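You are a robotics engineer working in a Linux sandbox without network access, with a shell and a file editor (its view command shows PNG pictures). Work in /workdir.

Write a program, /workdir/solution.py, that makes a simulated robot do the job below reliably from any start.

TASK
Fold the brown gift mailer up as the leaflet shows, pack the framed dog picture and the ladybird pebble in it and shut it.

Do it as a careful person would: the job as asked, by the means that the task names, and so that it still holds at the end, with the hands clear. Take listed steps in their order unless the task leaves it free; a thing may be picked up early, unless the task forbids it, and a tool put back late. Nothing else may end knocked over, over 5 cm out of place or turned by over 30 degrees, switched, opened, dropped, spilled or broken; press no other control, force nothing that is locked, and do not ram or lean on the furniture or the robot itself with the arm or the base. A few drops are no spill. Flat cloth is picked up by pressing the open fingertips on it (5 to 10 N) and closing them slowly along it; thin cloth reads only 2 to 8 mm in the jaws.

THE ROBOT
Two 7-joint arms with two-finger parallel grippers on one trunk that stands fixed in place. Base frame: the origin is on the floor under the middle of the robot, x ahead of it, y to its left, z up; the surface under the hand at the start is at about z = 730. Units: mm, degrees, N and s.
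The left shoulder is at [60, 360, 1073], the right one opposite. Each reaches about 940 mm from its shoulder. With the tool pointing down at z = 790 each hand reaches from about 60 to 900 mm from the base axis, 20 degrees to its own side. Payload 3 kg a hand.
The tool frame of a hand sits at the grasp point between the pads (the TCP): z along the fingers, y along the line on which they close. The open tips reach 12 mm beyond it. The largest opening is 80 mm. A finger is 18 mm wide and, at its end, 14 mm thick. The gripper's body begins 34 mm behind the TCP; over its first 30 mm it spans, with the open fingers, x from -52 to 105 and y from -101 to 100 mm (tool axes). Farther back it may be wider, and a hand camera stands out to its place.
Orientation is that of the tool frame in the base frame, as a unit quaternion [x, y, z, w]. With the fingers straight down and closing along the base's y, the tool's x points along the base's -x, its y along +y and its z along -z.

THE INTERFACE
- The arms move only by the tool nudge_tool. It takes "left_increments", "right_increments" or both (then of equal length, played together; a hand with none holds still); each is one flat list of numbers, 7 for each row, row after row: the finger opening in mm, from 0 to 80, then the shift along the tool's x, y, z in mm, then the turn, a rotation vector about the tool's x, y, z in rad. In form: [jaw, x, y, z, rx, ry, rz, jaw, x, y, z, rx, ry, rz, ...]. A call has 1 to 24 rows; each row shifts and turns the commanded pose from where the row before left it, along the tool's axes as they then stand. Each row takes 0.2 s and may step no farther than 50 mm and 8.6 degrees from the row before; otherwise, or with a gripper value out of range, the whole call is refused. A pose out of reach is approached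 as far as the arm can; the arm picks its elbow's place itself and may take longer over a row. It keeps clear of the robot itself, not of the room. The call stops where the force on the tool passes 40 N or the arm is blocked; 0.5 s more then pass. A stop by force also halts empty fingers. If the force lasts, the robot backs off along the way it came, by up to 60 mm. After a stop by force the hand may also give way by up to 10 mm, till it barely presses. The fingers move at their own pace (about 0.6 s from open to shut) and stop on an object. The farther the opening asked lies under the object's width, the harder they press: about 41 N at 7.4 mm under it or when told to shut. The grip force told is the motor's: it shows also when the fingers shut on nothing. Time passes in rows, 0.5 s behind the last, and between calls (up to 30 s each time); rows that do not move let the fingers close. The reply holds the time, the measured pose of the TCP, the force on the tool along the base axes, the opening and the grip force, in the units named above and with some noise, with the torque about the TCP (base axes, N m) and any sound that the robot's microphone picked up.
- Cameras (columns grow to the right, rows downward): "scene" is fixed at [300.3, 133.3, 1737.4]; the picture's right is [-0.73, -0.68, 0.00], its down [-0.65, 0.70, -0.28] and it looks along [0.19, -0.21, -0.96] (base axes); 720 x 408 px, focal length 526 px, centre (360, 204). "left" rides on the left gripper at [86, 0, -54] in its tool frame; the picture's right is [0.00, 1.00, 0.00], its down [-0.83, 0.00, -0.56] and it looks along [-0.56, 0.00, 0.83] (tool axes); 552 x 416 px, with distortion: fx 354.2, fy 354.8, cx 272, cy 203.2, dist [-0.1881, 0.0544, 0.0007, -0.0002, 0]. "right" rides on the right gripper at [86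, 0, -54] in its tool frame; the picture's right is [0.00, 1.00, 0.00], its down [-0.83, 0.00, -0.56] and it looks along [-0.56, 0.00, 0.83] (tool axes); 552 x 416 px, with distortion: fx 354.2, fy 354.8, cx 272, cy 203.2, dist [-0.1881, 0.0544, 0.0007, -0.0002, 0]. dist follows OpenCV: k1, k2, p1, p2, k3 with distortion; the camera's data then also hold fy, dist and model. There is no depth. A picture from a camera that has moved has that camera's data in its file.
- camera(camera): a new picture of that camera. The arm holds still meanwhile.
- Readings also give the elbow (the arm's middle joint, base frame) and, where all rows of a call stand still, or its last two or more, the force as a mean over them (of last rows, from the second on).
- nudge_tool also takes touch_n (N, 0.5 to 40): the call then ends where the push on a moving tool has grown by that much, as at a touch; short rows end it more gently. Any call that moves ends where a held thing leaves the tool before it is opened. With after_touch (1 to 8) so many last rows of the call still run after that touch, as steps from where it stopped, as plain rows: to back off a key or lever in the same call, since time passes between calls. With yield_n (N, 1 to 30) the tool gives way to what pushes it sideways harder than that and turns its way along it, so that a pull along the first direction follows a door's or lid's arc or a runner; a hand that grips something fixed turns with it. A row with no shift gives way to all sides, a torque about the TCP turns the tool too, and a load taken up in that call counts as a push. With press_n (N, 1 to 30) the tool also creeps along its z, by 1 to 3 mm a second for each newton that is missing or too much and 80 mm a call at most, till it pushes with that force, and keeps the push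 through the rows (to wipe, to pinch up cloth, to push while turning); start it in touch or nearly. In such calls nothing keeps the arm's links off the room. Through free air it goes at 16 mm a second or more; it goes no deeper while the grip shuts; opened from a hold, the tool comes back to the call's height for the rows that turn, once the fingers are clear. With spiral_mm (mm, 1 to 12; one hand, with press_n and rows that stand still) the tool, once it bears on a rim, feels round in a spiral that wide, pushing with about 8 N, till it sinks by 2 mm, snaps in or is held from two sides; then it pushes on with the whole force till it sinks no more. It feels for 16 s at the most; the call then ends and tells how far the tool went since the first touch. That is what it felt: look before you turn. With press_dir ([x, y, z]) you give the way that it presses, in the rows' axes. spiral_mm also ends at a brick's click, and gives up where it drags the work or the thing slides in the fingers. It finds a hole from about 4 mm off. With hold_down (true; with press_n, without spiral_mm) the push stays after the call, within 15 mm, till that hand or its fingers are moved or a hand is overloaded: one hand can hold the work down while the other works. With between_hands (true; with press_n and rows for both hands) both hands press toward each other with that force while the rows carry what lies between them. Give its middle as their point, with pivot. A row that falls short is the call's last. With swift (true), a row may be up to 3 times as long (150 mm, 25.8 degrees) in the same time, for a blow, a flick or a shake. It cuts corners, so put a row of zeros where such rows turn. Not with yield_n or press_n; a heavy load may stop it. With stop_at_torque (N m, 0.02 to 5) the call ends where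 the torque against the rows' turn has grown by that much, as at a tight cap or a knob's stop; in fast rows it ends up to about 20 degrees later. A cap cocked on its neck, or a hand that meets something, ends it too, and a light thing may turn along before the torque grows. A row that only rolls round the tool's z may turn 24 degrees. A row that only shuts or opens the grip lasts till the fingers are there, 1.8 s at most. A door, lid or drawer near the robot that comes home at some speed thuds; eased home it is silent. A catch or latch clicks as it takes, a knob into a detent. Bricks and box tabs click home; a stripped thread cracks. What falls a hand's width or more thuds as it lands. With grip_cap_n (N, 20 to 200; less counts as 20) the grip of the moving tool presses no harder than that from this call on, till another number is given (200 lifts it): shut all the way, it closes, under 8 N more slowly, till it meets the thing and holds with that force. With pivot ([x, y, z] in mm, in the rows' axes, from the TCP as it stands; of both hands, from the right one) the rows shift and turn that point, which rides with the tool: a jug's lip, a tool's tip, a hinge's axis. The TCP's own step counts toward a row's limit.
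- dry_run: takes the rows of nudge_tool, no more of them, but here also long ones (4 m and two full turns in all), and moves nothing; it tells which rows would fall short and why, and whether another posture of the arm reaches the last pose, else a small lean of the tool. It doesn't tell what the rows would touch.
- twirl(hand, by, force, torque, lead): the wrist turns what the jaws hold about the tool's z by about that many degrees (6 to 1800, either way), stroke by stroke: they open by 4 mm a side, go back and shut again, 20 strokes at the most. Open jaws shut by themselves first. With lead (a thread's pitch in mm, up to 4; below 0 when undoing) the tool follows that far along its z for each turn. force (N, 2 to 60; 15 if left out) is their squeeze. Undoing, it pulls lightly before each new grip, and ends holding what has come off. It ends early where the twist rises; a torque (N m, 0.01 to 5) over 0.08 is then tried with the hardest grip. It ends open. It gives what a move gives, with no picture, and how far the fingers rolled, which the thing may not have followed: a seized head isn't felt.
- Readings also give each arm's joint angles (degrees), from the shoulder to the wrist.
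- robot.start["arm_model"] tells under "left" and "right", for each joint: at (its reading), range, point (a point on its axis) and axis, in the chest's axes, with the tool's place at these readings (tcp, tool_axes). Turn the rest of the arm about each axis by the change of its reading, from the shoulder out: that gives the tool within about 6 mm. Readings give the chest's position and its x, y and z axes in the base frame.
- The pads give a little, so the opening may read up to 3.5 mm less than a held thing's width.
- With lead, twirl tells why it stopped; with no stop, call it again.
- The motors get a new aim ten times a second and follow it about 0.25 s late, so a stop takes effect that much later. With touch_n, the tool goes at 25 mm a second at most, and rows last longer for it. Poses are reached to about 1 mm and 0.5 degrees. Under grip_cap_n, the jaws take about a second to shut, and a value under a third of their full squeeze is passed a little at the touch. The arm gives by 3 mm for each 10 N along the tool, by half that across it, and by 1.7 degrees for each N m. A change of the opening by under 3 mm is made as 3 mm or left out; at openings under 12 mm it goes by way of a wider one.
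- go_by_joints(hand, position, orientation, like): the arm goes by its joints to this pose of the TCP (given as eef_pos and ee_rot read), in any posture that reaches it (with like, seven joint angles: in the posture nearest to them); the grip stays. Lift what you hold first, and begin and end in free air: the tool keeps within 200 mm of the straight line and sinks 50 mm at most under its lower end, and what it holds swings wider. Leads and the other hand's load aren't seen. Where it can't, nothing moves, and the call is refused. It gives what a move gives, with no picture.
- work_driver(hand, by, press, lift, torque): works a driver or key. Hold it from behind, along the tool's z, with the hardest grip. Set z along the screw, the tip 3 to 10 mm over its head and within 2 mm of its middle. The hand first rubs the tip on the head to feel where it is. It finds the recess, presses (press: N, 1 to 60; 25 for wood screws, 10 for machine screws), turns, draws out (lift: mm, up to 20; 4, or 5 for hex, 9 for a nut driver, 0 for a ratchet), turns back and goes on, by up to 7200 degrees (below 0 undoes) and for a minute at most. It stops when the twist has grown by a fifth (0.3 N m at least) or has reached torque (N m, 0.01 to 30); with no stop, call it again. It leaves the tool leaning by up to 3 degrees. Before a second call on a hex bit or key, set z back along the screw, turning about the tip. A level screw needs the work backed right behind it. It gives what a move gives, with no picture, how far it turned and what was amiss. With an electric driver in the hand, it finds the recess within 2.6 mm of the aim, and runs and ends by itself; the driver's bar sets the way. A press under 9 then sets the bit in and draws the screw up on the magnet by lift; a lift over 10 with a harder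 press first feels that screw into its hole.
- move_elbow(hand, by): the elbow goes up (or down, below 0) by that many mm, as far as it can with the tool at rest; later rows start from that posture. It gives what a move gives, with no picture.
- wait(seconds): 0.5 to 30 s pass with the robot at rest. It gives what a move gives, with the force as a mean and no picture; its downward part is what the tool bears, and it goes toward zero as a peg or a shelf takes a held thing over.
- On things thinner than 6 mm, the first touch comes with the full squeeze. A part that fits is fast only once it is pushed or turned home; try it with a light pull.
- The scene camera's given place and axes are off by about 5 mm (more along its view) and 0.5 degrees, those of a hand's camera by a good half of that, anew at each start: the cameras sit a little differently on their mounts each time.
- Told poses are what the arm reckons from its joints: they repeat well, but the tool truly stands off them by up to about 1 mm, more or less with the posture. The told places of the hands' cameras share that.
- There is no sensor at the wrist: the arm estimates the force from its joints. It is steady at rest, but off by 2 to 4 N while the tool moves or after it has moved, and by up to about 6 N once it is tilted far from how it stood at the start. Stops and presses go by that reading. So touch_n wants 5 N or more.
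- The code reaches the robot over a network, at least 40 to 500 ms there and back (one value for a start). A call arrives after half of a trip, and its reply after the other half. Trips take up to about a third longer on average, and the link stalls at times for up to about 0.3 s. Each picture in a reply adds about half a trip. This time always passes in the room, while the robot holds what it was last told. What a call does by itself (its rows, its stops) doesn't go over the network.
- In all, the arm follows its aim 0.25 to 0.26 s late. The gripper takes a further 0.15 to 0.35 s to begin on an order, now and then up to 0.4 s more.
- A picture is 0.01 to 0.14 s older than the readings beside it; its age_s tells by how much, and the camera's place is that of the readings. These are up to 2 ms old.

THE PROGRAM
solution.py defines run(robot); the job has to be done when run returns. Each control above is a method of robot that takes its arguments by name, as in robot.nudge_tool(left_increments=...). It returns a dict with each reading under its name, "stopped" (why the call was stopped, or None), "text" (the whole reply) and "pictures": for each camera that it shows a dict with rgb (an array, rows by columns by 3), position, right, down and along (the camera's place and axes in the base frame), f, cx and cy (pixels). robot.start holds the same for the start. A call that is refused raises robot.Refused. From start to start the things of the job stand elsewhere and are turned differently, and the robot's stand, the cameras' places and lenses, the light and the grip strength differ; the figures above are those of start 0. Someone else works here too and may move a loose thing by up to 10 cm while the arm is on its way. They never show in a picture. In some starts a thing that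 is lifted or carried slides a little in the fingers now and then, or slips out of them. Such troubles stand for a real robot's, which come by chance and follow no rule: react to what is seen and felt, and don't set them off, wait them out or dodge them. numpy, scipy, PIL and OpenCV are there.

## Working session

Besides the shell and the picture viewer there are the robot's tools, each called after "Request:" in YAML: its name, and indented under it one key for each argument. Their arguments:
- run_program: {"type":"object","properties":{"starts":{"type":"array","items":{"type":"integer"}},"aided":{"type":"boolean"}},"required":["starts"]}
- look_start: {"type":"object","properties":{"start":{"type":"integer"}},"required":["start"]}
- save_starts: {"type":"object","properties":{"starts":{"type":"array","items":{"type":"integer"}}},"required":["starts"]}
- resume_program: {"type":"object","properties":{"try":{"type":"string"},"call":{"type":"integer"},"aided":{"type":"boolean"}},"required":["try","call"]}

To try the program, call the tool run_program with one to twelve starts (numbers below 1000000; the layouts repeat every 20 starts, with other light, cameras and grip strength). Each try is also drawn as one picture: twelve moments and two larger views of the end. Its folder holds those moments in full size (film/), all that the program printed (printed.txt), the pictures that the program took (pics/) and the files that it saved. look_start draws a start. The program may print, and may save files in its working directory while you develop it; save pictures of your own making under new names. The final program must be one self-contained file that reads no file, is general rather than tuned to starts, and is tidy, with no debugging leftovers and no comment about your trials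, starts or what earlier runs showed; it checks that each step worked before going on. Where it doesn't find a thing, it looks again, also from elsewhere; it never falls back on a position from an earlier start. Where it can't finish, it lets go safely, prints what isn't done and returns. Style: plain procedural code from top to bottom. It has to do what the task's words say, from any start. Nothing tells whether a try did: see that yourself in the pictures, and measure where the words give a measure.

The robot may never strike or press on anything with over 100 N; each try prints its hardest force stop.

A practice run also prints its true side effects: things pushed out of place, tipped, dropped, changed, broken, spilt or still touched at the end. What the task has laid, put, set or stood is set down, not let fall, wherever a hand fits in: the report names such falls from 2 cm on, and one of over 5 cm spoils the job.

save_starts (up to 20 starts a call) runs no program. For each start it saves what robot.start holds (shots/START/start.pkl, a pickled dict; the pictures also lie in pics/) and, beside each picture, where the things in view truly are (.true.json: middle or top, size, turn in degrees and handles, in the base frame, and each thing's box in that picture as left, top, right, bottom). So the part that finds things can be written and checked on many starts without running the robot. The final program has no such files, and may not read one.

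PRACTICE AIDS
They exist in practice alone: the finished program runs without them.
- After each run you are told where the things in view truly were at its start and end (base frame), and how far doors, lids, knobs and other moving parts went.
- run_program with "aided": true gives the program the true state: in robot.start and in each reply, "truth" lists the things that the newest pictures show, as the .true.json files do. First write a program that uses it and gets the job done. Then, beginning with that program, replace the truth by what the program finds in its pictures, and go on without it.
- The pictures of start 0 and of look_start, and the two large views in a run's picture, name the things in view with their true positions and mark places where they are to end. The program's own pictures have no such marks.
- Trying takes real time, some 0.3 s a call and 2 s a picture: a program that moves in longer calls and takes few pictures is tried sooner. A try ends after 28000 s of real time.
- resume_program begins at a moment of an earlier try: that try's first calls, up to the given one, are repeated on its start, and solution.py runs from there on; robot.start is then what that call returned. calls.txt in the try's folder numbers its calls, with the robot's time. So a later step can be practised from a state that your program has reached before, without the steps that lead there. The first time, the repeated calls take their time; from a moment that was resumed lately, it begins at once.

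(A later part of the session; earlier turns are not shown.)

```bash
cd /workdir; ls; ls dev; cat dev/mk.sh; cat dev/a_lib.py
```

```text
dev
pics
runs
shots
solution.py
start0
tmp
a_lib.py
c_fold.py
fake.py
kin.py
mk.sh
model.py
old
r1.py
r2.py
t1.py
t2.py
t3.py
t4.py
vis.py
z_dev.py
#!/bin/bash
cd /workdir/dev; cat "$@" > ../solution.py
import cv2
import numpy as np
from scipy.spatial.transform import Rotation

TABLE = 730.0
HAND = {1: 'right', -1: 'left'}
U, V, W = np.eye(3)
S = {}


class Trouble(Exception):
    """A step did not go as it should."""


# ---------------------------------------------------------------- geometry

def unit(v):
    v = np.asarray(v, float)
    return v / np.linalg.norm(v)


def turn(axis, deg):
    return Rotation.from_rotvec(unit(axis) * np.radians(deg)).as_matrix()


def mix(a, b, deg):
    """The direction that lies deg degrees from a toward b."""
    return np.cos(np.radians(deg)) * a + np.sin(np.radians(deg)) * b


def axes(z, x):
    """Tool axes with the fingers along z and the camera toward x."""
    z = unit(z)
    x = unit(x - z * np.dot(x, z))
    return np.column_stack([x, np.cross(z, x), z])


def down(toward=U, deg=0):
    """Finger direction of a hand whose wrist leans deg degrees toward a side."""
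    return -mix(W, toward, deg)


def set_box(x, y, yaw):
    S['box'] = np.array([x, y, yaw], float)


def box_frame():
    x, y, yaw = S['box']
    return np.array([x, y, TABLE]), turn(W, yaw)


def to_box(p):
    origin, frame = box_frame()
    return frame.T @ (p - origin)


def tip(point, z, x, jaw, pace=45, spot=(0, 0)):
    """Waypoint that puts a spot of the fingertips' end plane at a point of the box frame."""
    origin, frame = box_frame()
    R = frame @ axes(z, x)
    return origin + frame @ np.asarray(point, float) - R @ [spot[0], spot[1], 12], R, jaw, pace


def against(point, normal, z, x, jaw, pace, finger):
    """Waypoint at which the finger on the side `finger` touches a face with this outward normal."""
    R = axes(z, x)
    lean_x, lean_y = np.clip(-4 * (normal @ R[:, :2]), -1, 1)
    middle = np.sign(finger @ R[:, 1]) * (jaw / 2 + 7)
    return tip(point, z, x, jaw, pace, (8 * lean_x, middle + 7 * lean_y))


# ---------------------------------------------------------------- moving

def take(reply):
    S['reply'] = reply
    return reply


def pose(s):
    reply = S['reply']
    return np.array(reply[HAND[s] + '_eef_pos'], float), Rotation.from_quat(reply[HAND[s] + '_ee_rot']).as_matrix()


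def tip_place(s):
    p, R = pose(s)
    return to_box(p + 12 * R[:, 2])


def lag(s):
    """How far a hand stands off its aim, along the box's axes."""
    return box_frame()[1].T @ (pose(s)[0] - S['aim'][s][0])


def opening(s):
    return S['reply'][HAND[s] + '_opening']


def rest(s):
    """Take the measured pose of a hand as its aim."""
    S['aim'][s] = pose(s) + (S['aim'][s][2],)


def shifted(s, by=(0, 0, 0), pace=45, jaw=None):
    """Waypoint at the hand's present aim, shifted along the box's axes."""
    p, R, now = S['aim'][s]
    return p + box_frame()[1] @ np.asarray(by, float), R, now if jaw is None else jaw, pace


def cut(s, way):
    """Cut a list of waypoints into one pose for each row."""
    p, R, _ = S['aim'][s]
    poses = []
    for p1, R1, jaw, pace in way:
        spin = Rotation.from_matrix(R.T @ R1).as_rotvec()
        n = max(np.linalg.norm(p1 - p) / pace, np.degrees(np.linalg.norm(spin)) / np.clip(pace, 3, 8.3))
        n = max(1, int(np.ceil(n - 1e-6)))
        poses += [(p + (p1 - p) * i / n, R @ Rotation.from_rotvec(spin * i / n).as_matrix(), jaw) for i in range(1, n + 1)]
        p, R = p1, R1
    return poses


def rows(s, poses):
    p, R, _ = S['aim'][s]
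    flat = []
    for p1, R1, jaw in poses:
        flat += [jaw, *(R.T @ (p1 - p)), *Rotation.from_matrix(R.T @ R1).as_rotvec()]
        p, R = p1, R1
    return [float(value) for value in flat]


def go(ways, **options):
    """Play the waypoints of one hand or both; a stop or a missed end is trouble."""
    plan = {s: cut(s, way) for s, way in ways.items()}
    n = max(len(poses) for poses in plan.values())
    for first in range(0, n, 24):
        part = {s: (poses + poses[-1:] * n)[first:min(n, first + 24)] for s, poses in plan.items()}
        reply = take(S['robot'].nudge_tool(**{HAND[s] + '_increments': rows(s, part[s]) for s in part}, **options))
        S['heard'] += reply['text']
        for s in part:
            S['aim'][s] = part[s][-1]
        missed = [s for s in part if np.linalg.norm(pose(s)[0] - S['aim'][s][0]) > 16]
        if reply['stopped'] or missed:
            for s in HAND:
                rest(s)
            raise Trouble(reply['stopped'] or 'the %s hand fell short' % HAND[missed[0]])


def pause(seconds):
    take(S['robot'].wait(seconds=seconds))


def begin(robot):
    S.update(robot=robot, reply=robot.start, heard='')
    S['aim'] = {s: pose(s) + (float(np.clip(opening(s), 0, 80)),) for s in HAND}
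```

```bash
cd /workdir/dev; cat c_fold.py; cat z_dev.py; cat r1.py
```

```text
# ---------------------------------------------------------------- folding
# Box frame: origin under the middle of the base, u to the right, v toward the lid, w up.

def park(s):
    """Waypoints straight up and then to the hand's own side."""
    p, R, jaw = S['aim'][s]
    upright = axes(-W, -U)
    return [(np.array([p[0], p[1], max(p[2], TABLE + 150)]), R, jaw, 30),
            (np.array([450, -s * 300, TABLE + 240]), upright, jaw, 45)]


def press(s, point, z, x, jaw):
    """Waypoints that set both fingertips on flat card and press on it with about 20 N."""
    R = axes(z, x)
    low = (8 * np.sign(-R[2, 0]) if abs(R[2, 0]) > 0.05 else 0, 0)
    return [tip(point + w * W, z, x, jaw, pace, low) for w, pace in ((90, 45), (12, 25), (5, 5), (-5.5, 2))]


def lift_edge(s, hinge, out, length, x, jaw, squeeze, tilt, overlap):
    """Feel for the edge of a flat flap; return the waypoints that raise it by the finger's friction."""
    def finger(reach, w, pace, lean=-2):
        return against(hinge + reach * out + w * W, out, down(out, lean), x, jaw, pace, -out)

    go({s: [finger(length - 30, 60, 45), finger(length - 30, 14, 20)]})
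    rest(s)
    go({s: [finger(length - 30, 6, 4), finger(length - 30, 0, 1.5)]})
    rep(s, 'top')
    floor = lag(s)[2] - 3
    go({s: [finger(length - 30, floor + 8, 5), finger(length + 8, floor + 8, 14), finger(length + 8, floor + 3, 3),
            finger(length + 6, floor + 0.7, 1.5), finger(length - 3, floor + 0.7, 1.5)]})
    rep(s, 'edge')
    edge = lag(s) @ out - 3
    print('  floor %.1f edge %.1f' % (floor, edge))
    way = [finger(length + edge - 0.5 * squeeze, floor - 0.6, 2)]
    for a in (0, 1, 3, 7, 12, *range(18, 79, 6)):
        w = length * np.sin(np.radians(a))
        lean = np.interp(w, [15, 40], [-2, tilt])
        push = np.interp(a + lean, [-2, 13, 44, 72], [0.8, 1, 0.85, 0]) * squeeze
        depth = np.interp(a + lean, [40, 72], [0, overlap])
        reach = edge + length * np.cos(np.radians(a)) - push - depth * np.sin(np.radians(lean))
        way.append(finger(reach, floor - 0.3 + w - depth, 23, lean))
    return way


def sweep(hinge, flat, up, radius, angles, z, x, jaw, finger, pace=23):
    """Waypoints that push a flap round its hinge, from the direction flat toward up."""
    normals = [mix(flat, up, a - 90) for a in angles]
    return [against(hinge + radius * mix(flat, up, a) + 1.5 * n, n, z, x, jaw, pace, finger) for a, n in zip(angles, normals)]


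def fold_front(s):
    z = down(V, 30)
    go({-s: press(-s, -s * 35 * U + 30 * V, z, -V, 70)[:1],
        s: [against((s * 50, -95, 100), -V, -W, s * U, 60, 45, V)]})
    go({-s: press(-s, -s * 35 * U + 30 * V, z, -V, 70)})
    rep(-s, 'hold')
    hinge = s * 50 * U - 51.5 * V
    way = lift_edge(s, hinge, -V, 59, s * U, 60, 5, 12, 10)
    way += sweep(hinge + 1.5 * W, -V, W, 48, (90, 100, 110, 120, 128, 134), down(-V, 12), s * U, 60, V)
    go({s: way})
    rep(s, 'over'); truth()
    pause(12)
    go({s: [shifted(s, (0, -20, 25), 12), shifted(s, (0, -45, 50), 20), shifted(s, (0, -45, 110))]})
    go({-s: park(-s)})
    truth()


def pinch(s, jaw=0, pace=45, up=0, lean=0, u=45):
    """Waypoint with the jaws astride the upright front wall, which is raised by up and leans forward."""
    z = down(-V, lean)
    return tip(s * u * U - 51.5 * V + (1.5 + up) * W - 22.5 * z, z, s * U, jaw, pace)


def under_tuck(s, a, pace=25, aside=0):
    """Waypoint with a slanting finger under the side of the tuck flap, the back wall raised by a degrees."""
    z = down(s * U, np.interp(a, [45, 100], [40, 15]))
    point = 51.5 * V + 1.5 * W + np.interp(a, [40, 90], [190, 178]) * mix(V, W, a) + 1.5 * mix(V, W, a - 90)
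    point += s * (np.interp(a, [45, 90], [61, 48]) + aside) * U - np.interp(a, [40, 90], [21, 0]) * W
    return tip(point + 14 * V, z, -s * U, 0, pace)


def fold_back(s):
    go({-s: [pinch(-s, 0, 10, 80, 15)], s: [under_tuck(s, 40, 45, 50), under_tuck(s, 10, 25, 35)]})
    truth('lifted')
    go({s: [under_tuck(s, 10, 12)]})
    go({-s: [pinch(-s, 0, 10, 0.5), pinch(-s, 44)]})
    truth('rests'); rep(s)
    hold = press(-s, -s * 45 * U - 5 * V, down(-V, 10), -V, 70)
    go({-s: [pinch(-s, 44, 20, 70)] + hold})
    truth('held'); jq()
    go({s: [under_tuck(s, a) for a in range(15, 66, 5)]})
    truth('65'); rep(s)
    go({s: [under_tuck(s, a) for a in (55, 45, 35, 25)]})
    truth('25')
    hold = press(-s, -s * 168 * U, down(-s * U, 10), -s * U, 60)
    go({-s: [shifted(-s, (0, 0, 90), 25)] + hold})
    go({s: [under_tuck(s, a) for a in range(30, 121, 6)]}); truth(); rep(s)
    for end in (135, 145):
        go({s: [under_tuck(s, a) for a in range(end - 10, end + 1, 5)]})
        rep(s, 'over'); truth()
    jq(); pause(12); truth()
    go({s: [under_tuck(s, a, 30) for a in range(135, 60, -8)] + [under_tuck(s, 62, 30, 60)]})
    truth()


np.set_printoptions(precision=1, suppress=True, linewidth=160)
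def truth(tag='', show=True, cams=('scene',)):
    seen={}
    for c in cams:
        r=S['robot'].camera(camera=c)
        t=r.get('truth') or []
        if isinstance(t,dict): t=t.get('things',t)
        for x in t: seen[x['name']]=x
    if show:
        m=seen.get('brown gift mailer')
        print(' ',tag,'T', (m['centre'],m['yaw'],m['tilt']) if m else None, ' '.join('%s=%.0f'%(n[18:].replace('left ','L').replace('right ','R').replace(' wall','').replace(' ',''),x['now']) for n,x in sorted(seen.items()) if 'now' in x and abs(x['now'])>1.5))
    return seen
def box_from_truth(cams=('scene',)):
    m=truth('',False,cams)['brown gift mailer']; set_box(m['centre'][0],m['centre'][1],m['yaw'])
def rep(s,tag=''):
    f=box_frame()[1].T@np.array(S['reply'][HAND[s]+'_ft_force'])
    print(' ',tag,HAND[s][0],'tip',tip_place(s),'lag',box_frame()[1].T@(S['aim'][s][0]-pose(s)[0]),'F',f,'open',opening(s),S['reply'][HAND[s]+'_grasp_force'])
def run(robot):
    begin(robot)
    try: test(robot)
    except Trouble as e:
        import traceback
        print('TROUBLE',e,[f'{f.name}:{f.lineno}' for f in traceback.extract_tb(e.__traceback__)][1:-1])
        print([l[-260:] for l in S['reply']['text'].split('\n') if 'short' in l or 'reach' in l or 'other arm' in l][:2])
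        for s in HAND: rep(s); print(S['reply'][HAND[s]+'_joint angles'])
        truth()
def jq(): print('  q',*[np.round(S['reply'][HAND[s]+'_joint angles']).astype(int) for s in (-1,1)])
def test(robot):
    set_box(410,0,-90)
    s=-1
    if opening(-1)>50: go({s:[pinch(s,44,up=80,u=40),pinch(s,0,u=40)]})
    pinch.__defaults__=(0,45,0,0,40)
    fold_back(1)
```

Request:
resume_program:
  try: "016_start13"
  call: 16
  aided: true

```text
start 13: the program ran to its end; ended at 96 s after 24 calls; force stops 0; side effects: gift box left inner is still touched; picture: runs/023_start13/film.png
truly, at the start (base frame, mm): brown gift mailer middle [452.0, -41.0, 731.0], turned -94.0 degrees; framed dog picture middle [523.0, -290.0, 738.0], turned -141.0 degrees; brown gift mailer inside top [456.0, -41.0, 733.0], turned -94.0 degrees; ladybird pebble middle [536.0, 242.0, 740.0], turned -96.0 degrees; brown gift mailer right inner wall middle [438.0, -218.0, 731.0], turned to -0.0 degrees (shut 90.0, open 0.0); brown gift mailer left lid wing middle [619.0, 40.0, 731.0], turned to 0.0 degrees (shut 90.0, open 0.0); brown gift mailer right wall top middle [441.0, -187.0, 731.0], turned to -0.0 degrees (shut 90.0, open 0.0); brown gift mailer left back ear middle [539.0, 55.0, 731.0], turned to 0.0 degrees (shut 90.0, open 0.0); brown gift mailer right outer wall middle [443.0, -154.0, 731.0], turned to -0.0 degrees (shut 90.0, open 0.0); brown gift mailer right back ear middle [523.0, -149.0, 731.0], turned to 0.0 degrees (shut 90.0, open 0.0); brown gift mailer left inner wall middle [465.0, 136.0, 731.0], turned to -0.0 degrees (shut 90.0, open 0.0); brown gift mailer left wall top middle [463.0, 104.0, 731.0], turned to -0.0 degrees (shut 90.0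, open 0.0); brown gift mailer left outer wall middle [460.0, 72.0, 731.0], turned to -0.0 degrees (shut 90.0, open 0.0); brown gift mailer right lid wing middle [605.0, -146.0, 731.0], turned to 0.0 degrees (shut 90.0, open 0.0); brown gift mailer right front ear middle [365.0, -137.0, 731.0], turned to -0.0 degrees (shut 90.0, open 0.0); mailer leaflet middle [871.0, 3.0, 863.0], turned -89.0 degrees
truly, at the end (base frame, mm): brown gift mailer middle [411.0, 0.0, 732.0], turned -90.0 degrees; framed dog picture middle [523.0, -290.0, 738.0], turned -141.0 degrees; brown gift mailer inside top [415.0, 0.0, 733.0], turned -90.0 degrees; ladybird pebble middle [536.0, 242.0, 740.0], turned -96.0 degrees; brown gift mailer left inner wall middle [411.0, 178.0, 731.0], turned to 0.6 degrees (shut 90.0, open 0.0); brown gift mailer left wall top middle [411.0, 146.0, 731.0], turned to -0.5 degrees (shut 90.0, open 0.0); brown gift mailer left outer wall middle [411.0, 113.0, 732.0], turned to -0.0 degrees (shut 90.0, open 0.0); brown gift mailer left front ear middle [352.0, 103.0, 759.0], turned to 0.0 degrees (shut 90.0, open 0.0); brown gift mailer left back ear middle [490.0, 103.0, 732.0], turned to 0.1 degrees (shut 90.0, open 0.0); brown gift mailer right lid wing middle [571.0, -94.0, 732.0], turned to 0.5 degrees (shut 90.0, open 0.0); brown gift mailer front wall middle [352.0, 0.0, 760.0], turned to 75.2 degrees (shut 90.0, open 0.0); brown gift mailer left lid wing middle [571.0, 93.0, 732.0], turned to 0.0 degrees (shut 90.0, open 0.0); brown gift mailer right back ear middle [490.0, -102.0, 732.0], turned to 0.6 degrees (shut 90.0, open 0.0); brown gift mailer back wall middle [492.0, 0.0, 732.0], turned to -0.0 degrees (shut 90.0, open 0.0); brown gift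 mailer lid middle [571.0, 0.0, 732.0], turned to 0.3 degrees (shut 90.0, open 0.0); brown gift mailer tuck flap middle [647.0, 0.0, 732.0], turned to 0.1 degrees (shut 90.0, open 0.0)
truly, parts that move: brown gift mailer right inner wall turns from 90 (shut) to 0 (open) degrees: -0 at the start, -0 to -0 on the way, -0 at the end; brown gift mailer left lid wing turns from 90 (shut) to 0 (open) degrees: 0 at the start, 0 to 0 on the way, 0 at the end; brown gift mailer right wall top turns from 90 (shut) to 0 (open) degrees: -0 at the start, -0 to -0 on the way, -0 at the end; brown gift mailer left back ear turns from 90 (shut) to 0 (open) degrees: 0 at the start, 0 to 0.1 on the way, 0.1 at the end; brown gift mailer right outer wall turns from 90 (shut) to 0 (open) degrees: -0 at the start, -0 to 0.7 on the way, 0.6 at the end; brown gift mailer right back ear turns from 90 (shut) to 0 (open) degrees: 0 at the start, 0 to 0.6 on the way, 0.6 at the end; brown gift mailer left inner wall turns from 90 (shut) to 0 (open) degrees: -0 at the start, -0 to 0.6 on the way, 0.6 at the end; brown gift mailer left wall top turns from 90 (shut) to 0 (open) degrees: -0 at the start, -0.5 to -0 on the way, -0.5 at the end
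  lifted T ([408.0, 1.0, 798.0], -90.0, 16) front=60
  rests T ([410.0, 0.0, 732.0], -90.0, 0) front=75
   r tip [ 60.7 252.9  14. ] lag [ 0.3 -0.  -2. ] F [ 1.  -2.5 -1.6] open 0.0 23.5
  held T ([411.0, 0.0, 731.0], -90.0, 0) front=75
  q [ 63  31 -16 143  14   1  36] [ 10  49  13 100  59  34  56]
  65 T ([411.0, 0.0, 731.0], -90.0, 0) front=75
   r tip [ 55.2 143.3 159. ] lag [-0.   1.3 -1.9] F [ 0.6 -3.1  0.1] open 0.0 23.5
  25 T ([411.0, 0.0, 731.0], -90.0, 0) front=75
   T ([410.0, 0.0, 732.0], -90.0, 0) front=75
   r tip [ 49.4 -23.4 157. ] lag [-1.5  1.3 -0.6] F [ 1.1 -1.2 -1.3] open 0.0 23.3
  over r tip [ 49.1 -60.  129.6] lag [-1.2  0.8 -1.2] F [ 0.5 -0.8 -0.7] open 0.0 23.9
   T ([411.0, 0.0, 732.0], -90.0, 0) front=75
  over r tip [ 48.5 -80.3 105.8] lag [-0.6  1.  -1. ] F [ 1.  -1.6  0.4] open 0.0 23.7
   T ([411.0, 0.0, 732.0], -90.0, 0) front=75
  q [ 11  26  21 152  37  -1 -98] [ 34   4  20 157  50   9  95]
   T ([411.0, 0.0, 732.0], -90.0, 0) front=75
   T ([411.0, 0.0, 732.0], -90.0, 0) front=75
```

View /workdir/runs/023_start13/film.png

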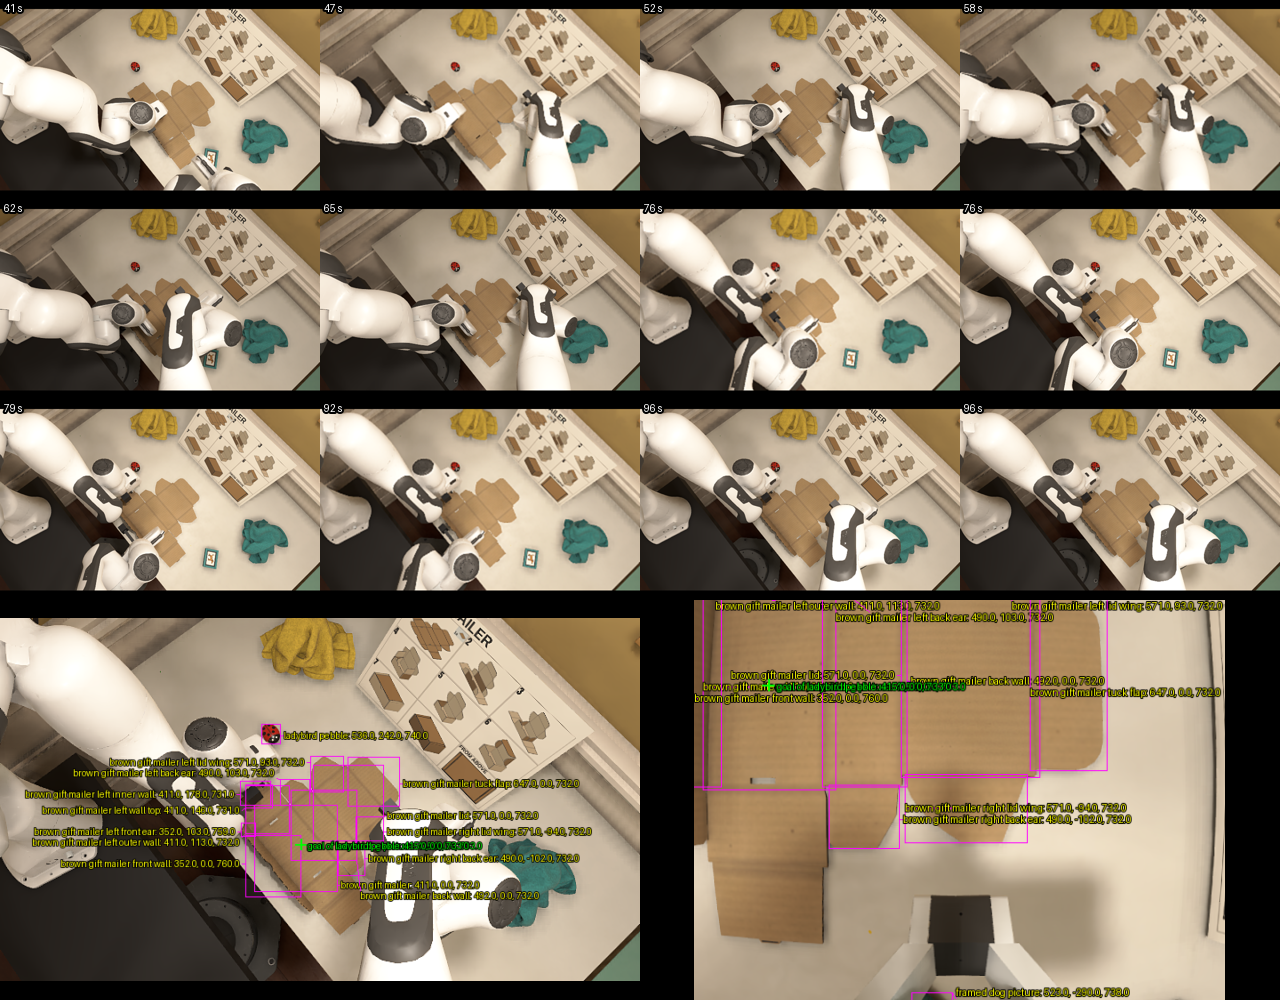

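```bash
cd /workdir/runs/023_start13; ls . film pics; cat calls.txt | cut -c1-200
```

```text
.:
calls.txt
film
film.png
pics
printed.txt
solution.py

film:
00_41s.png
01_47s.png
02_52s.png
03_58s.png
04_62s.png
05_65s.png
06_76s.png
07_76s.png
08_79s.png
09_92s.png
10_96s.png
11_96s.png

pics:
026_scene.json
026_scene.png
029_scene.json
029_scene.png
033_scene.json
033_scene.png
035_scene.json
035_scene.png
037_scene.json
037_scene.png
043_scene.json
043_scene.png
045_scene.json
045_scene.png
047_scene.json
047_scene.png
050_scene.json
050_scene.png
052_scene.json
052_scene.png
1 0.1 s camera
2 3.3 s nudge_tool
3 6.4 s nudge_tool
4 8.9 s nudge_tool
5 12.4 s nudge_tool
6 17.3 s nudge_tool
7 17.4 s camera
8 30.2 s wait
9 32.3 s nudge_tool
10 36.0 s nudge_tool
11 36.2 s camera
12 36.4 s camera
13 38.8 s nudge_tool
14 40.5 s nudge_tool
15 40.6 s camera
16 42.6 s nudge_tool
17 47.5 s nudge_tool
18 47.6 s camera
19 49.0 s nudge_tool
20 51.9 s nudge_tool
21 52.1 s camera
22 57.7 s nudge_tool
23 58.9 s nudge_tool
24 59.1 s camera
25 62.2 s nudge_tool
26 62.4 s camera
27 64.8 s nudge_tool
28 65.0 s camera
29 70.5 s nudge_tool
30 71.8 s nudge_tool
31 75.7 s nudge_tool
32 75.9 s camera
33 77.3 s nudge_tool
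34 77.4 s camera
35 78.8 s nudge_tool
36 79.0 s camera
37 91.8 s wait
38 91.9 s camera
39 95.7 s nudge_tool
40 95.8 s camera
```

```bash
cd /workdir/runs/023_start13; python3 -c "
from PIL import Image
a=Image.open('pics/026_scene.png').crop((220,80,620,380)).resize((800,600),Image.LANCZOS)
b=Image.open('pics/029_scene.png').crop((220,80,620,380)).resize((800,600),Image.LANCZOS)
c=Image.new('RGB',(1600,600)); c.paste(a,(0,0)); c.paste(b,(800,0)); c.save('/workdir/tmp/a.png')
"; cat pics/026_scene.json | head -30
```

```text
{"position": [385.7, -104.2, 1705.8], "right": [0.7694, -0.6388, 0.0], "down": [-0.6254, -0.7533, -0.2035], "along": [0.13, 0.1566, -0.9791], "f": 488.0, "cx": 360.0, "cy": 204.0, "age_s": 0.057}
```

View /workdir/tmp/a.png

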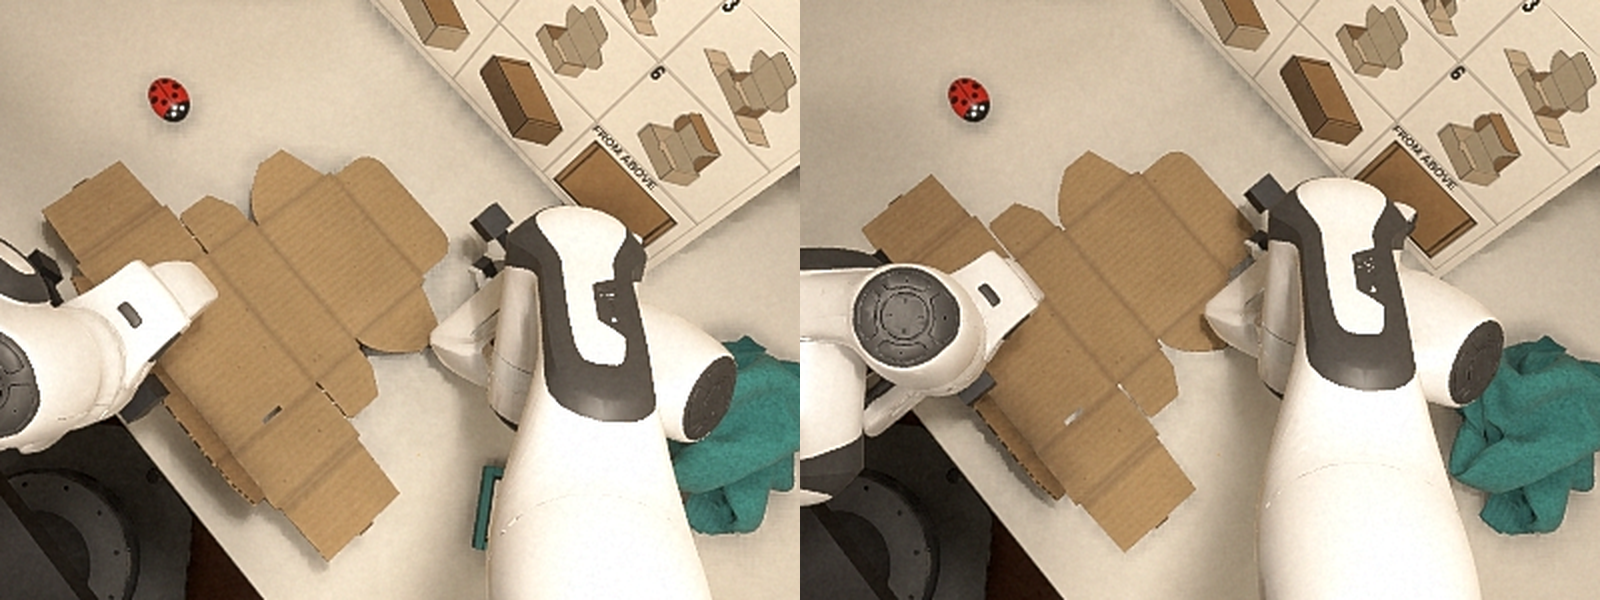

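```bash
cd /workdir/dev; sed -i 's/pinch(-s, 0, 10, 80, 15)/pinch(-s, 0, 10, 140, 15)/' c_fold.py; ./mk.sh a_lib.py c_fold.py z_dev.py r1.py; cat fake.py; cat model.py
```

```text
"""Kinematic stand-in: python3 fake.py START  (runs ../solution.py, reports conflicts)."""
import os, sys, json, pickle, numpy as np, io, contextlib
from kin import *
import model
class Fake:
    class Refused(Exception): pass
    def __init__(s,start,mailer=None):
        s.start=pickle.load(open(f'/workdir/shots/{start}/start.pkl','rb'))
        s.q={h:np.array(s.start[h+'_joint angles']) for h in ('left','right')}
        s.jaw={'left':80.,'right':80.}
        s.cmd={h:fk(h,s.q[h])[:2] for h in s.q}
        seen={}
        for c in ('scene','left','right'):
            for t in json.load(open(f'/workdir/shots/{start}/pics/000_{c}.true.json'))['things']: seen[t['name']]=t
        if mailer: seen['brown gift mailer'].update(centre=[mailer[0],mailer[1],731],yaw=mailer[2])
        if os.environ.get('FROM'):
            d=json.load(open(os.environ['FROM']))
        s.truth=list(seen.values()); s.n=0; s.G=None; s.extra=None
    def reply(s):
        r={'stopped':None,'text':'','truth':s.truth,'pictures':{},'time':0}
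        for h in s.q:
            p,R=fk(h,s.q[h])[:2]
            r.update({h+'_eef_pos':list(p),h+'_ee_rot':list(Rot.from_matrix(R).as_quat()),h+'_ft_force':[0,0,0],h+'_opening':s.jaw[h],h+'_joint angles':list(s.q[h]),h+'_grasp_force':0})
        return r
    def nudge_tool(s,left_increments=None,right_increments=None,**kw):
        s.n+=1
        inc={h:np.reshape(v,(-1,7)) for h,v in (('left',left_increments),('right',right_increments)) if v is not None}
        n=len(next(iter(inc.values()))); worst={}
        def low(k,v,i,x=''):
            if k not in worst or v<worst[k][0]: worst[k]=(v,i+1,x)
        for i in range(n):
            for h,a in inc.items():
                p,R=s.cmd[h]; row=a[i]
                assert np.linalg.norm(row[1:4])<=50 and np.linalg.norm(row[4:])<=np.radians(8.6)
                s.cmd[h]=(p+R@row[1:4],R@Rot.from_rotvec(row[4:]).as_matrix()); s.jaw[h]=row[0]
                s.q[h],e=ik(h,s.q[h],*s.cmd[h]); low(h+' ik',-e*300,i); m=margin(h,s.q[h]); low(h+' joint',m[0],i,m[1])
                p,R=s.cmd[h]; P=hand_points(p,R,s.jaw[h]); body=P[((P-p)@R[:,2])<-30]; low(h+' table',body[:,2].min()-730,i)
            g,gh=arms_gap(s.q,s.jaw); low('arms',g,i); low('hands',gh,i,PARTS[0])
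            ang=s.G.get('ANG')
            if ang is not None:
                o,M=s.G['box_frame']()
                for h in s.q:
                    p,R=s.cmd[h]
                    for d,k,part in model.clear(M.T@(p-o),M.T@R,s.jaw[h],ang):
                        if d<8 and part and not part.startswith(('tip','fing')): low(h+' '+part+'/'+k+' pan',d,i)
        lim={'ik':-1,'joint':6,'table':6,'arms':int(os.environ.get('ARMS',50)),'hands':10,'pan':8}
        bad={k:(round(float(v[0])),)+v[1:] for k,v in worst.items() if v[0]<lim.get(k.split()[-1],2)}
        if bad:
            import traceback
            ln=[f'{f.name}:{f.lineno}' for f in traceback.extract_stack() if f.filename.endswith('solution.py')][:3]
            print('call',s.n,ln,bad,file=sys.stderr)
        return s.reply()
    def camera(s,camera): return s.reply()
    def wait(s,seconds): return s.reply()
if __name__=='__main__':
    r=Fake(int(sys.argv[1]),[float(x) for x in sys.argv[2:5]] or None)
    G={}; exec(compile(open('/workdir/solution.py').read(),'solution.py','exec'),G); r.G=G
    out=io.StringIO()
    with contextlib.redirect_stdout(out): G["run"](r)
    print(*[l for l in out.getvalue().split("\n") if l.startswith(("  q","TROUBLE"))],sep="\n")
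    print('calls',r.n,{h:q.round() for h,q in r.q.items()})
"""Offline mailer panels (mailer frame)."""
import numpy as np, cv2, json
from kin import *
def _rot(a,d): return Rot.from_rotvec(np.array(a,float)*np.radians(d)).as_matrix()
def rectp(u0,u1,v0,v1): return [(u0,v0),(u1,v0),(u1,v1),(u0,v1)]
PAN={'base':(None,None,None,rectp(-83,83,-51.5,51.5)),
 'front':('base',(0,-51.5),(-1,0,0),rectp(-81,81,-110.5,-51.5)),
 'back':('base',(0,51.5),(1,0,0),rectp(-81,81,51.5,110.5)),
 'lid':('back',(0,110.5),(1,0,0),rectp(-72,72,110.5,210)),
 'tuck':('lid',(0,210),(1,0,0),[(-67,210),(67,210),(67,248),(55,261),(-55,261),(-67,248)])}
for s,n in ((1,'R'),(-1,'L')):
    m=lambda P:[(s*u,v) for u,v in P]; ax=(0,-s,0)
    PAN['fear'+n]=('front',(s*80,0),ax,m([(80,-54),(128,-54),(128,-92),(103,-107),(80,-108)]))
    PAN['bear'+n]=('back',(s*80,0),ax,m([(80,54),(128,54),(128,92),(103,107),(80,108)]))
    PAN['outer'+n]=('base',(s*83,0),ax,m(rectp(83,142,-52.5,52.5)))
    PAN['top'+n]=('outer'+n,(s*142,0),ax,m(rectp(142,149,-50,50)))
    PAN['inner'+n]=('top'+n,(s*149,0),ax,m([(149,-49),(206.5,-46),(206.5,46),(149,49)]))
    PAN['wing'+n]=('lid',(s*72,0),ax,m([(72,112),(100,125),(115,140),(122,155),(122,186),(72,203)]))
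def _pts(poly):
    P=np.array(poly,float); out=[seg(a,b,int(np.linalg.norm(a-b)/4)+2) for a,b in zip(P,np.roll(P,-1,0))]
    g=np.stack(np.meshgrid(np.arange(P[:,0].min(),P[:,0].max(),7),np.arange(P[:,1].min(),P[:,1].max(),7)),-1).reshape(-1,2)
    out.append(np.array([q for q in g if cv2.pointPolygonTest(P.astype(np.float32),tuple(q),False)>0]).reshape(-1,2))
    Q=np.vstack(out); return np.c_[Q,np.full(len(Q),1.5)]
PTS={k:_pts(v[3]) for k,v in PAN.items()}
def place(name,ang,P=None):
    P=PTS[name] if P is None else P
    while PAN[name][0]:
        par,o,ax,_=PAN[name]; o=np.array([*o,1.5]); P=(P-o)@_rot(ax,ang.get(name,0)).T+o; name=par
    return P
def clear(p,R,jaw,ang,skip=()):
    """(distance, panel, hand part), sorted; pose in the mailer frame"""
    out=[]
    for k in PAN:
        D=hand_dist(place(k,ang),p,R,jaw).min(0)-1.5
        for j,d in enumerate(D):
            if (k,NAMES[j]) not in skip and k not in skip: out.append((round(float(d),1),k,NAMES[j]))
    P=hand_points(p,R,jaw); out.append((round(float(P[:,2].min()),1),'table',''))
    return sorted(out)
def layouts():
    L=[]
    for s in range(20):
        seen={}
        for c in ('scene','left','right'):
            for t in json.load(open(f'/workdir/shots/{s}/pics/000_{c}.true.json'))['things']: seen[t['name']]=t
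        L.append(seen)
    return L
```

Request:
resume_program:
  try: "016_start13"
  call: 16
  aided: true

```text
start 13: the program ran to its end; ended at 97 s after 24 calls; force stops 0; side effects: gift box left inner is still touched; picture: runs/024_start13/film.png
truly, at the start (base frame, mm): brown gift mailer middle [452.0, -41.0, 731.0], turned -94.0 degrees; framed dog picture middle [523.0, -290.0, 738.0], turned -141.0 degrees; brown gift mailer inside top [456.0, -41.0, 733.0], turned -94.0 degrees; ladybird pebble middle [536.0, 242.0, 740.0], turned -96.0 degrees; brown gift mailer right inner wall middle [438.0, -218.0, 731.0], turned to -0.0 degrees (shut 90.0, open 0.0); brown gift mailer left lid wing middle [619.0, 40.0, 731.0], turned to 0.0 degrees (shut 90.0, open 0.0); brown gift mailer right wall top middle [441.0, -187.0, 731.0], turned to -0.0 degrees (shut 90.0, open 0.0); brown gift mailer left back ear middle [539.0, 55.0, 731.0], turned to 0.0 degrees (shut 90.0, open 0.0); brown gift mailer right outer wall middle [443.0, -154.0, 731.0], turned to -0.0 degrees (shut 90.0, open 0.0); brown gift mailer right back ear middle [523.0, -149.0, 731.0], turned to 0.0 degrees (shut 90.0, open 0.0); brown gift mailer left inner wall middle [465.0, 136.0, 731.0], turned to -0.0 degrees (shut 90.0, open 0.0); brown gift mailer left wall top middle [463.0, 104.0, 731.0], turned to -0.0 degrees (shut 90.0, open 0.0); brown gift mailer left outer wall middle [460.0, 72.0, 731.0], turned to -0.0 degrees (shut 90.0, open 0.0); brown gift mailer right lid wing middle [605.0, -146.0, 731.0], turned to 0.0 degrees (shut 90.0, open 0.0); brown gift mailer right front ear middle [365.0, -137.0, 731.0], turned to -0.0 degrees (shut 90.0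, open 0.0); mailer leaflet middle [871.0, 3.0, 863.0], turned -89.0 degrees
truly, at the end (base frame, mm): brown gift mailer middle [410.0, 1.0, 732.0], turned -90.0 degrees; framed dog picture middle [523.0, -290.0, 738.0], turned -141.0 degrees; brown gift mailer inside top [414.0, 1.0, 733.0], turned -90.0 degrees; ladybird pebble middle [536.0, 242.0, 740.0], turned -96.0 degrees; brown gift mailer left wall top middle [410.0, 147.0, 731.0], turned to -0.6 degrees (shut 90.0, open 0.0); brown gift mailer left inner wall middle [410.0, 179.0, 731.0], turned to 0.6 degrees (shut 90.0, open 0.0); brown gift mailer left outer wall middle [410.0, 114.0, 732.0], turned to -0.0 degrees (shut 90.0, open 0.0); brown gift mailer left front ear middle [352.0, 104.0, 759.0], turned to 0.0 degrees (shut 90.0, open 0.0); brown gift mailer left back ear middle [490.0, 103.0, 732.0], turned to 0.1 degrees (shut 90.0, open 0.0); brown gift mailer right lid wing middle [570.0, -93.0, 732.0], turned to 0.4 degrees (shut 90.0, open 0.0); brown gift mailer front wall middle [351.0, 1.0, 760.0], turned to 75.2 degrees (shut 90.0, open 0.0); brown gift mailer left lid wing middle [571.0, 94.0, 732.0], turned to 0.0 degrees (shut 90.0, open 0.0); brown gift mailer right back ear middle [489.0, -101.0, 732.0], turned to 0.3 degrees (shut 90.0, open 0.0); brown gift mailer back wall middle [491.0, 1.0, 732.0], turned to -0.0 degrees (shut 90.0, open 0.0); brown gift mailer lid middle [570.0, 1.0, 732.0], turned to 0.4 degrees (shut 90.0, open 0.0); brown gift mailer tuck flap middle [646.0, 1.0, 732.0], turned to 0.1 degrees (shut 90.0, open 0.0)
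truly, parts that move: brown gift mailer right inner wall turns from 90 (shut) to 0 (open) degrees: -0 at the start, -0 to -0 on the way, -0 at the end; brown gift mailer left lid wing turns from 90 (shut) to 0 (open) degrees: 0 at the start, 0 to 0 on the way, 0 at the end; brown gift mailer right wall top turns from 90 (shut) to 0 (open) degrees: -0 at the start, -0 to -0 on the way, -0 at the end; brown gift mailer left back ear turns from 90 (shut) to 0 (open) degrees: 0 at the start, 0 to 0.1 on the way, 0.1 at the end; brown gift mailer right outer wall turns from 90 (shut) to 0 (open) degrees: -0 at the start, -0 to 0.4 on the way, 0.3 at the end; brown gift mailer right back ear turns from 90 (shut) to 0 (open) degrees: 0 at the start, 0 to 0.3 on the way, 0.3 at the end; brown gift mailer left inner wall turns from 90 (shut) to 0 (open) degrees: -0 at the start, -0 to 0.6 on the way, 0.6 at the end; brown gift mailer left wall top turns from 90 (shut) to 0 (open) degrees: -0 at the start, -0.6 to -0 on the way, -0.6 at the end
  lifted T ([405.0, 0.0, 850.0], -90.0, 25) front=50
  rests T ([410.0, 1.0, 732.0], -90.0, 0) front=75
   r tip [ 60.9 252.3  14.1] lag [ 0.1  0.6 -2.1] F [-0.2 -1.4 -0.5] open 0.0 23.6
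  held T ([410.0, 1.0, 731.0], -90.0, 0) front=75
  q [ 64  31 -16 143  16   1  34] [ 10  49  13 100  59  34  56]
  65 T ([410.0, 1.0, 731.0], -90.0, 0) front=75
   r tip [ 56.  143.2 158.6] lag [-0.7  1.4 -1.5] F [-0.6 -2.1 -1. ] open 0.0 23.8
  25 T ([410.0, 1.0, 731.0], -90.0, 0) front=75
   T ([410.0, 1.0, 732.0], -90.0, 0) front=75
   r tip [ 48.9 -23.  157.9] lag [-0.9  0.8 -1.5] F [ 0.3 -0.7 -0.6] open 0.0 23.3
  over r tip [ 49.2 -59.9 129.3] lag [-1.2  0.6 -0.9] F [ 1.1 -1.4  0.5] open 0.0 23.9
   T ([410.0, 1.0, 732.0], -90.0, 0) front=75
  over r tip [ 49.3 -80.  106. ] lag [-1.3  0.6 -1.2] F [-0.  -1.4 -0.6] open 0.0 23.7
   T ([410.0, 1.0, 732.0], -90.0, 0) front=75
  q [ 12  26  20 151  38   0 -98] [ 34   4  20 157  49  10  96]
   T ([410.0, 1.0, 732.0], -90.0, 0) front=75
   T ([410.0, 1.0, 732.0], -90.0, 0) front=75
```

```bash
cd /workdir/dev; sed -i 's/pinch(-s, 0, 10, 140, 15)/pinch(-s, 0, 10, 160, 30)/' c_fold.py; ./mk.sh a_lib.py c_fold.py z_dev.py r1.py; python3 fake.py 13 410 0 -90
```

```text
  q [ 55  31 -13 142 -19   0  62] [ 10  49  12 100  59  34  56]
  q [  3  28  19 153 -12  -4 -59] [ 35   5  18 157  49  10  95]
calls 14 {'left': array([  3.,  28.,  19., 153., -12.,  -4., -59.]), 'right': array([ 14.,  16.,   7., 129.,  54.,  35.,  65.])}
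```

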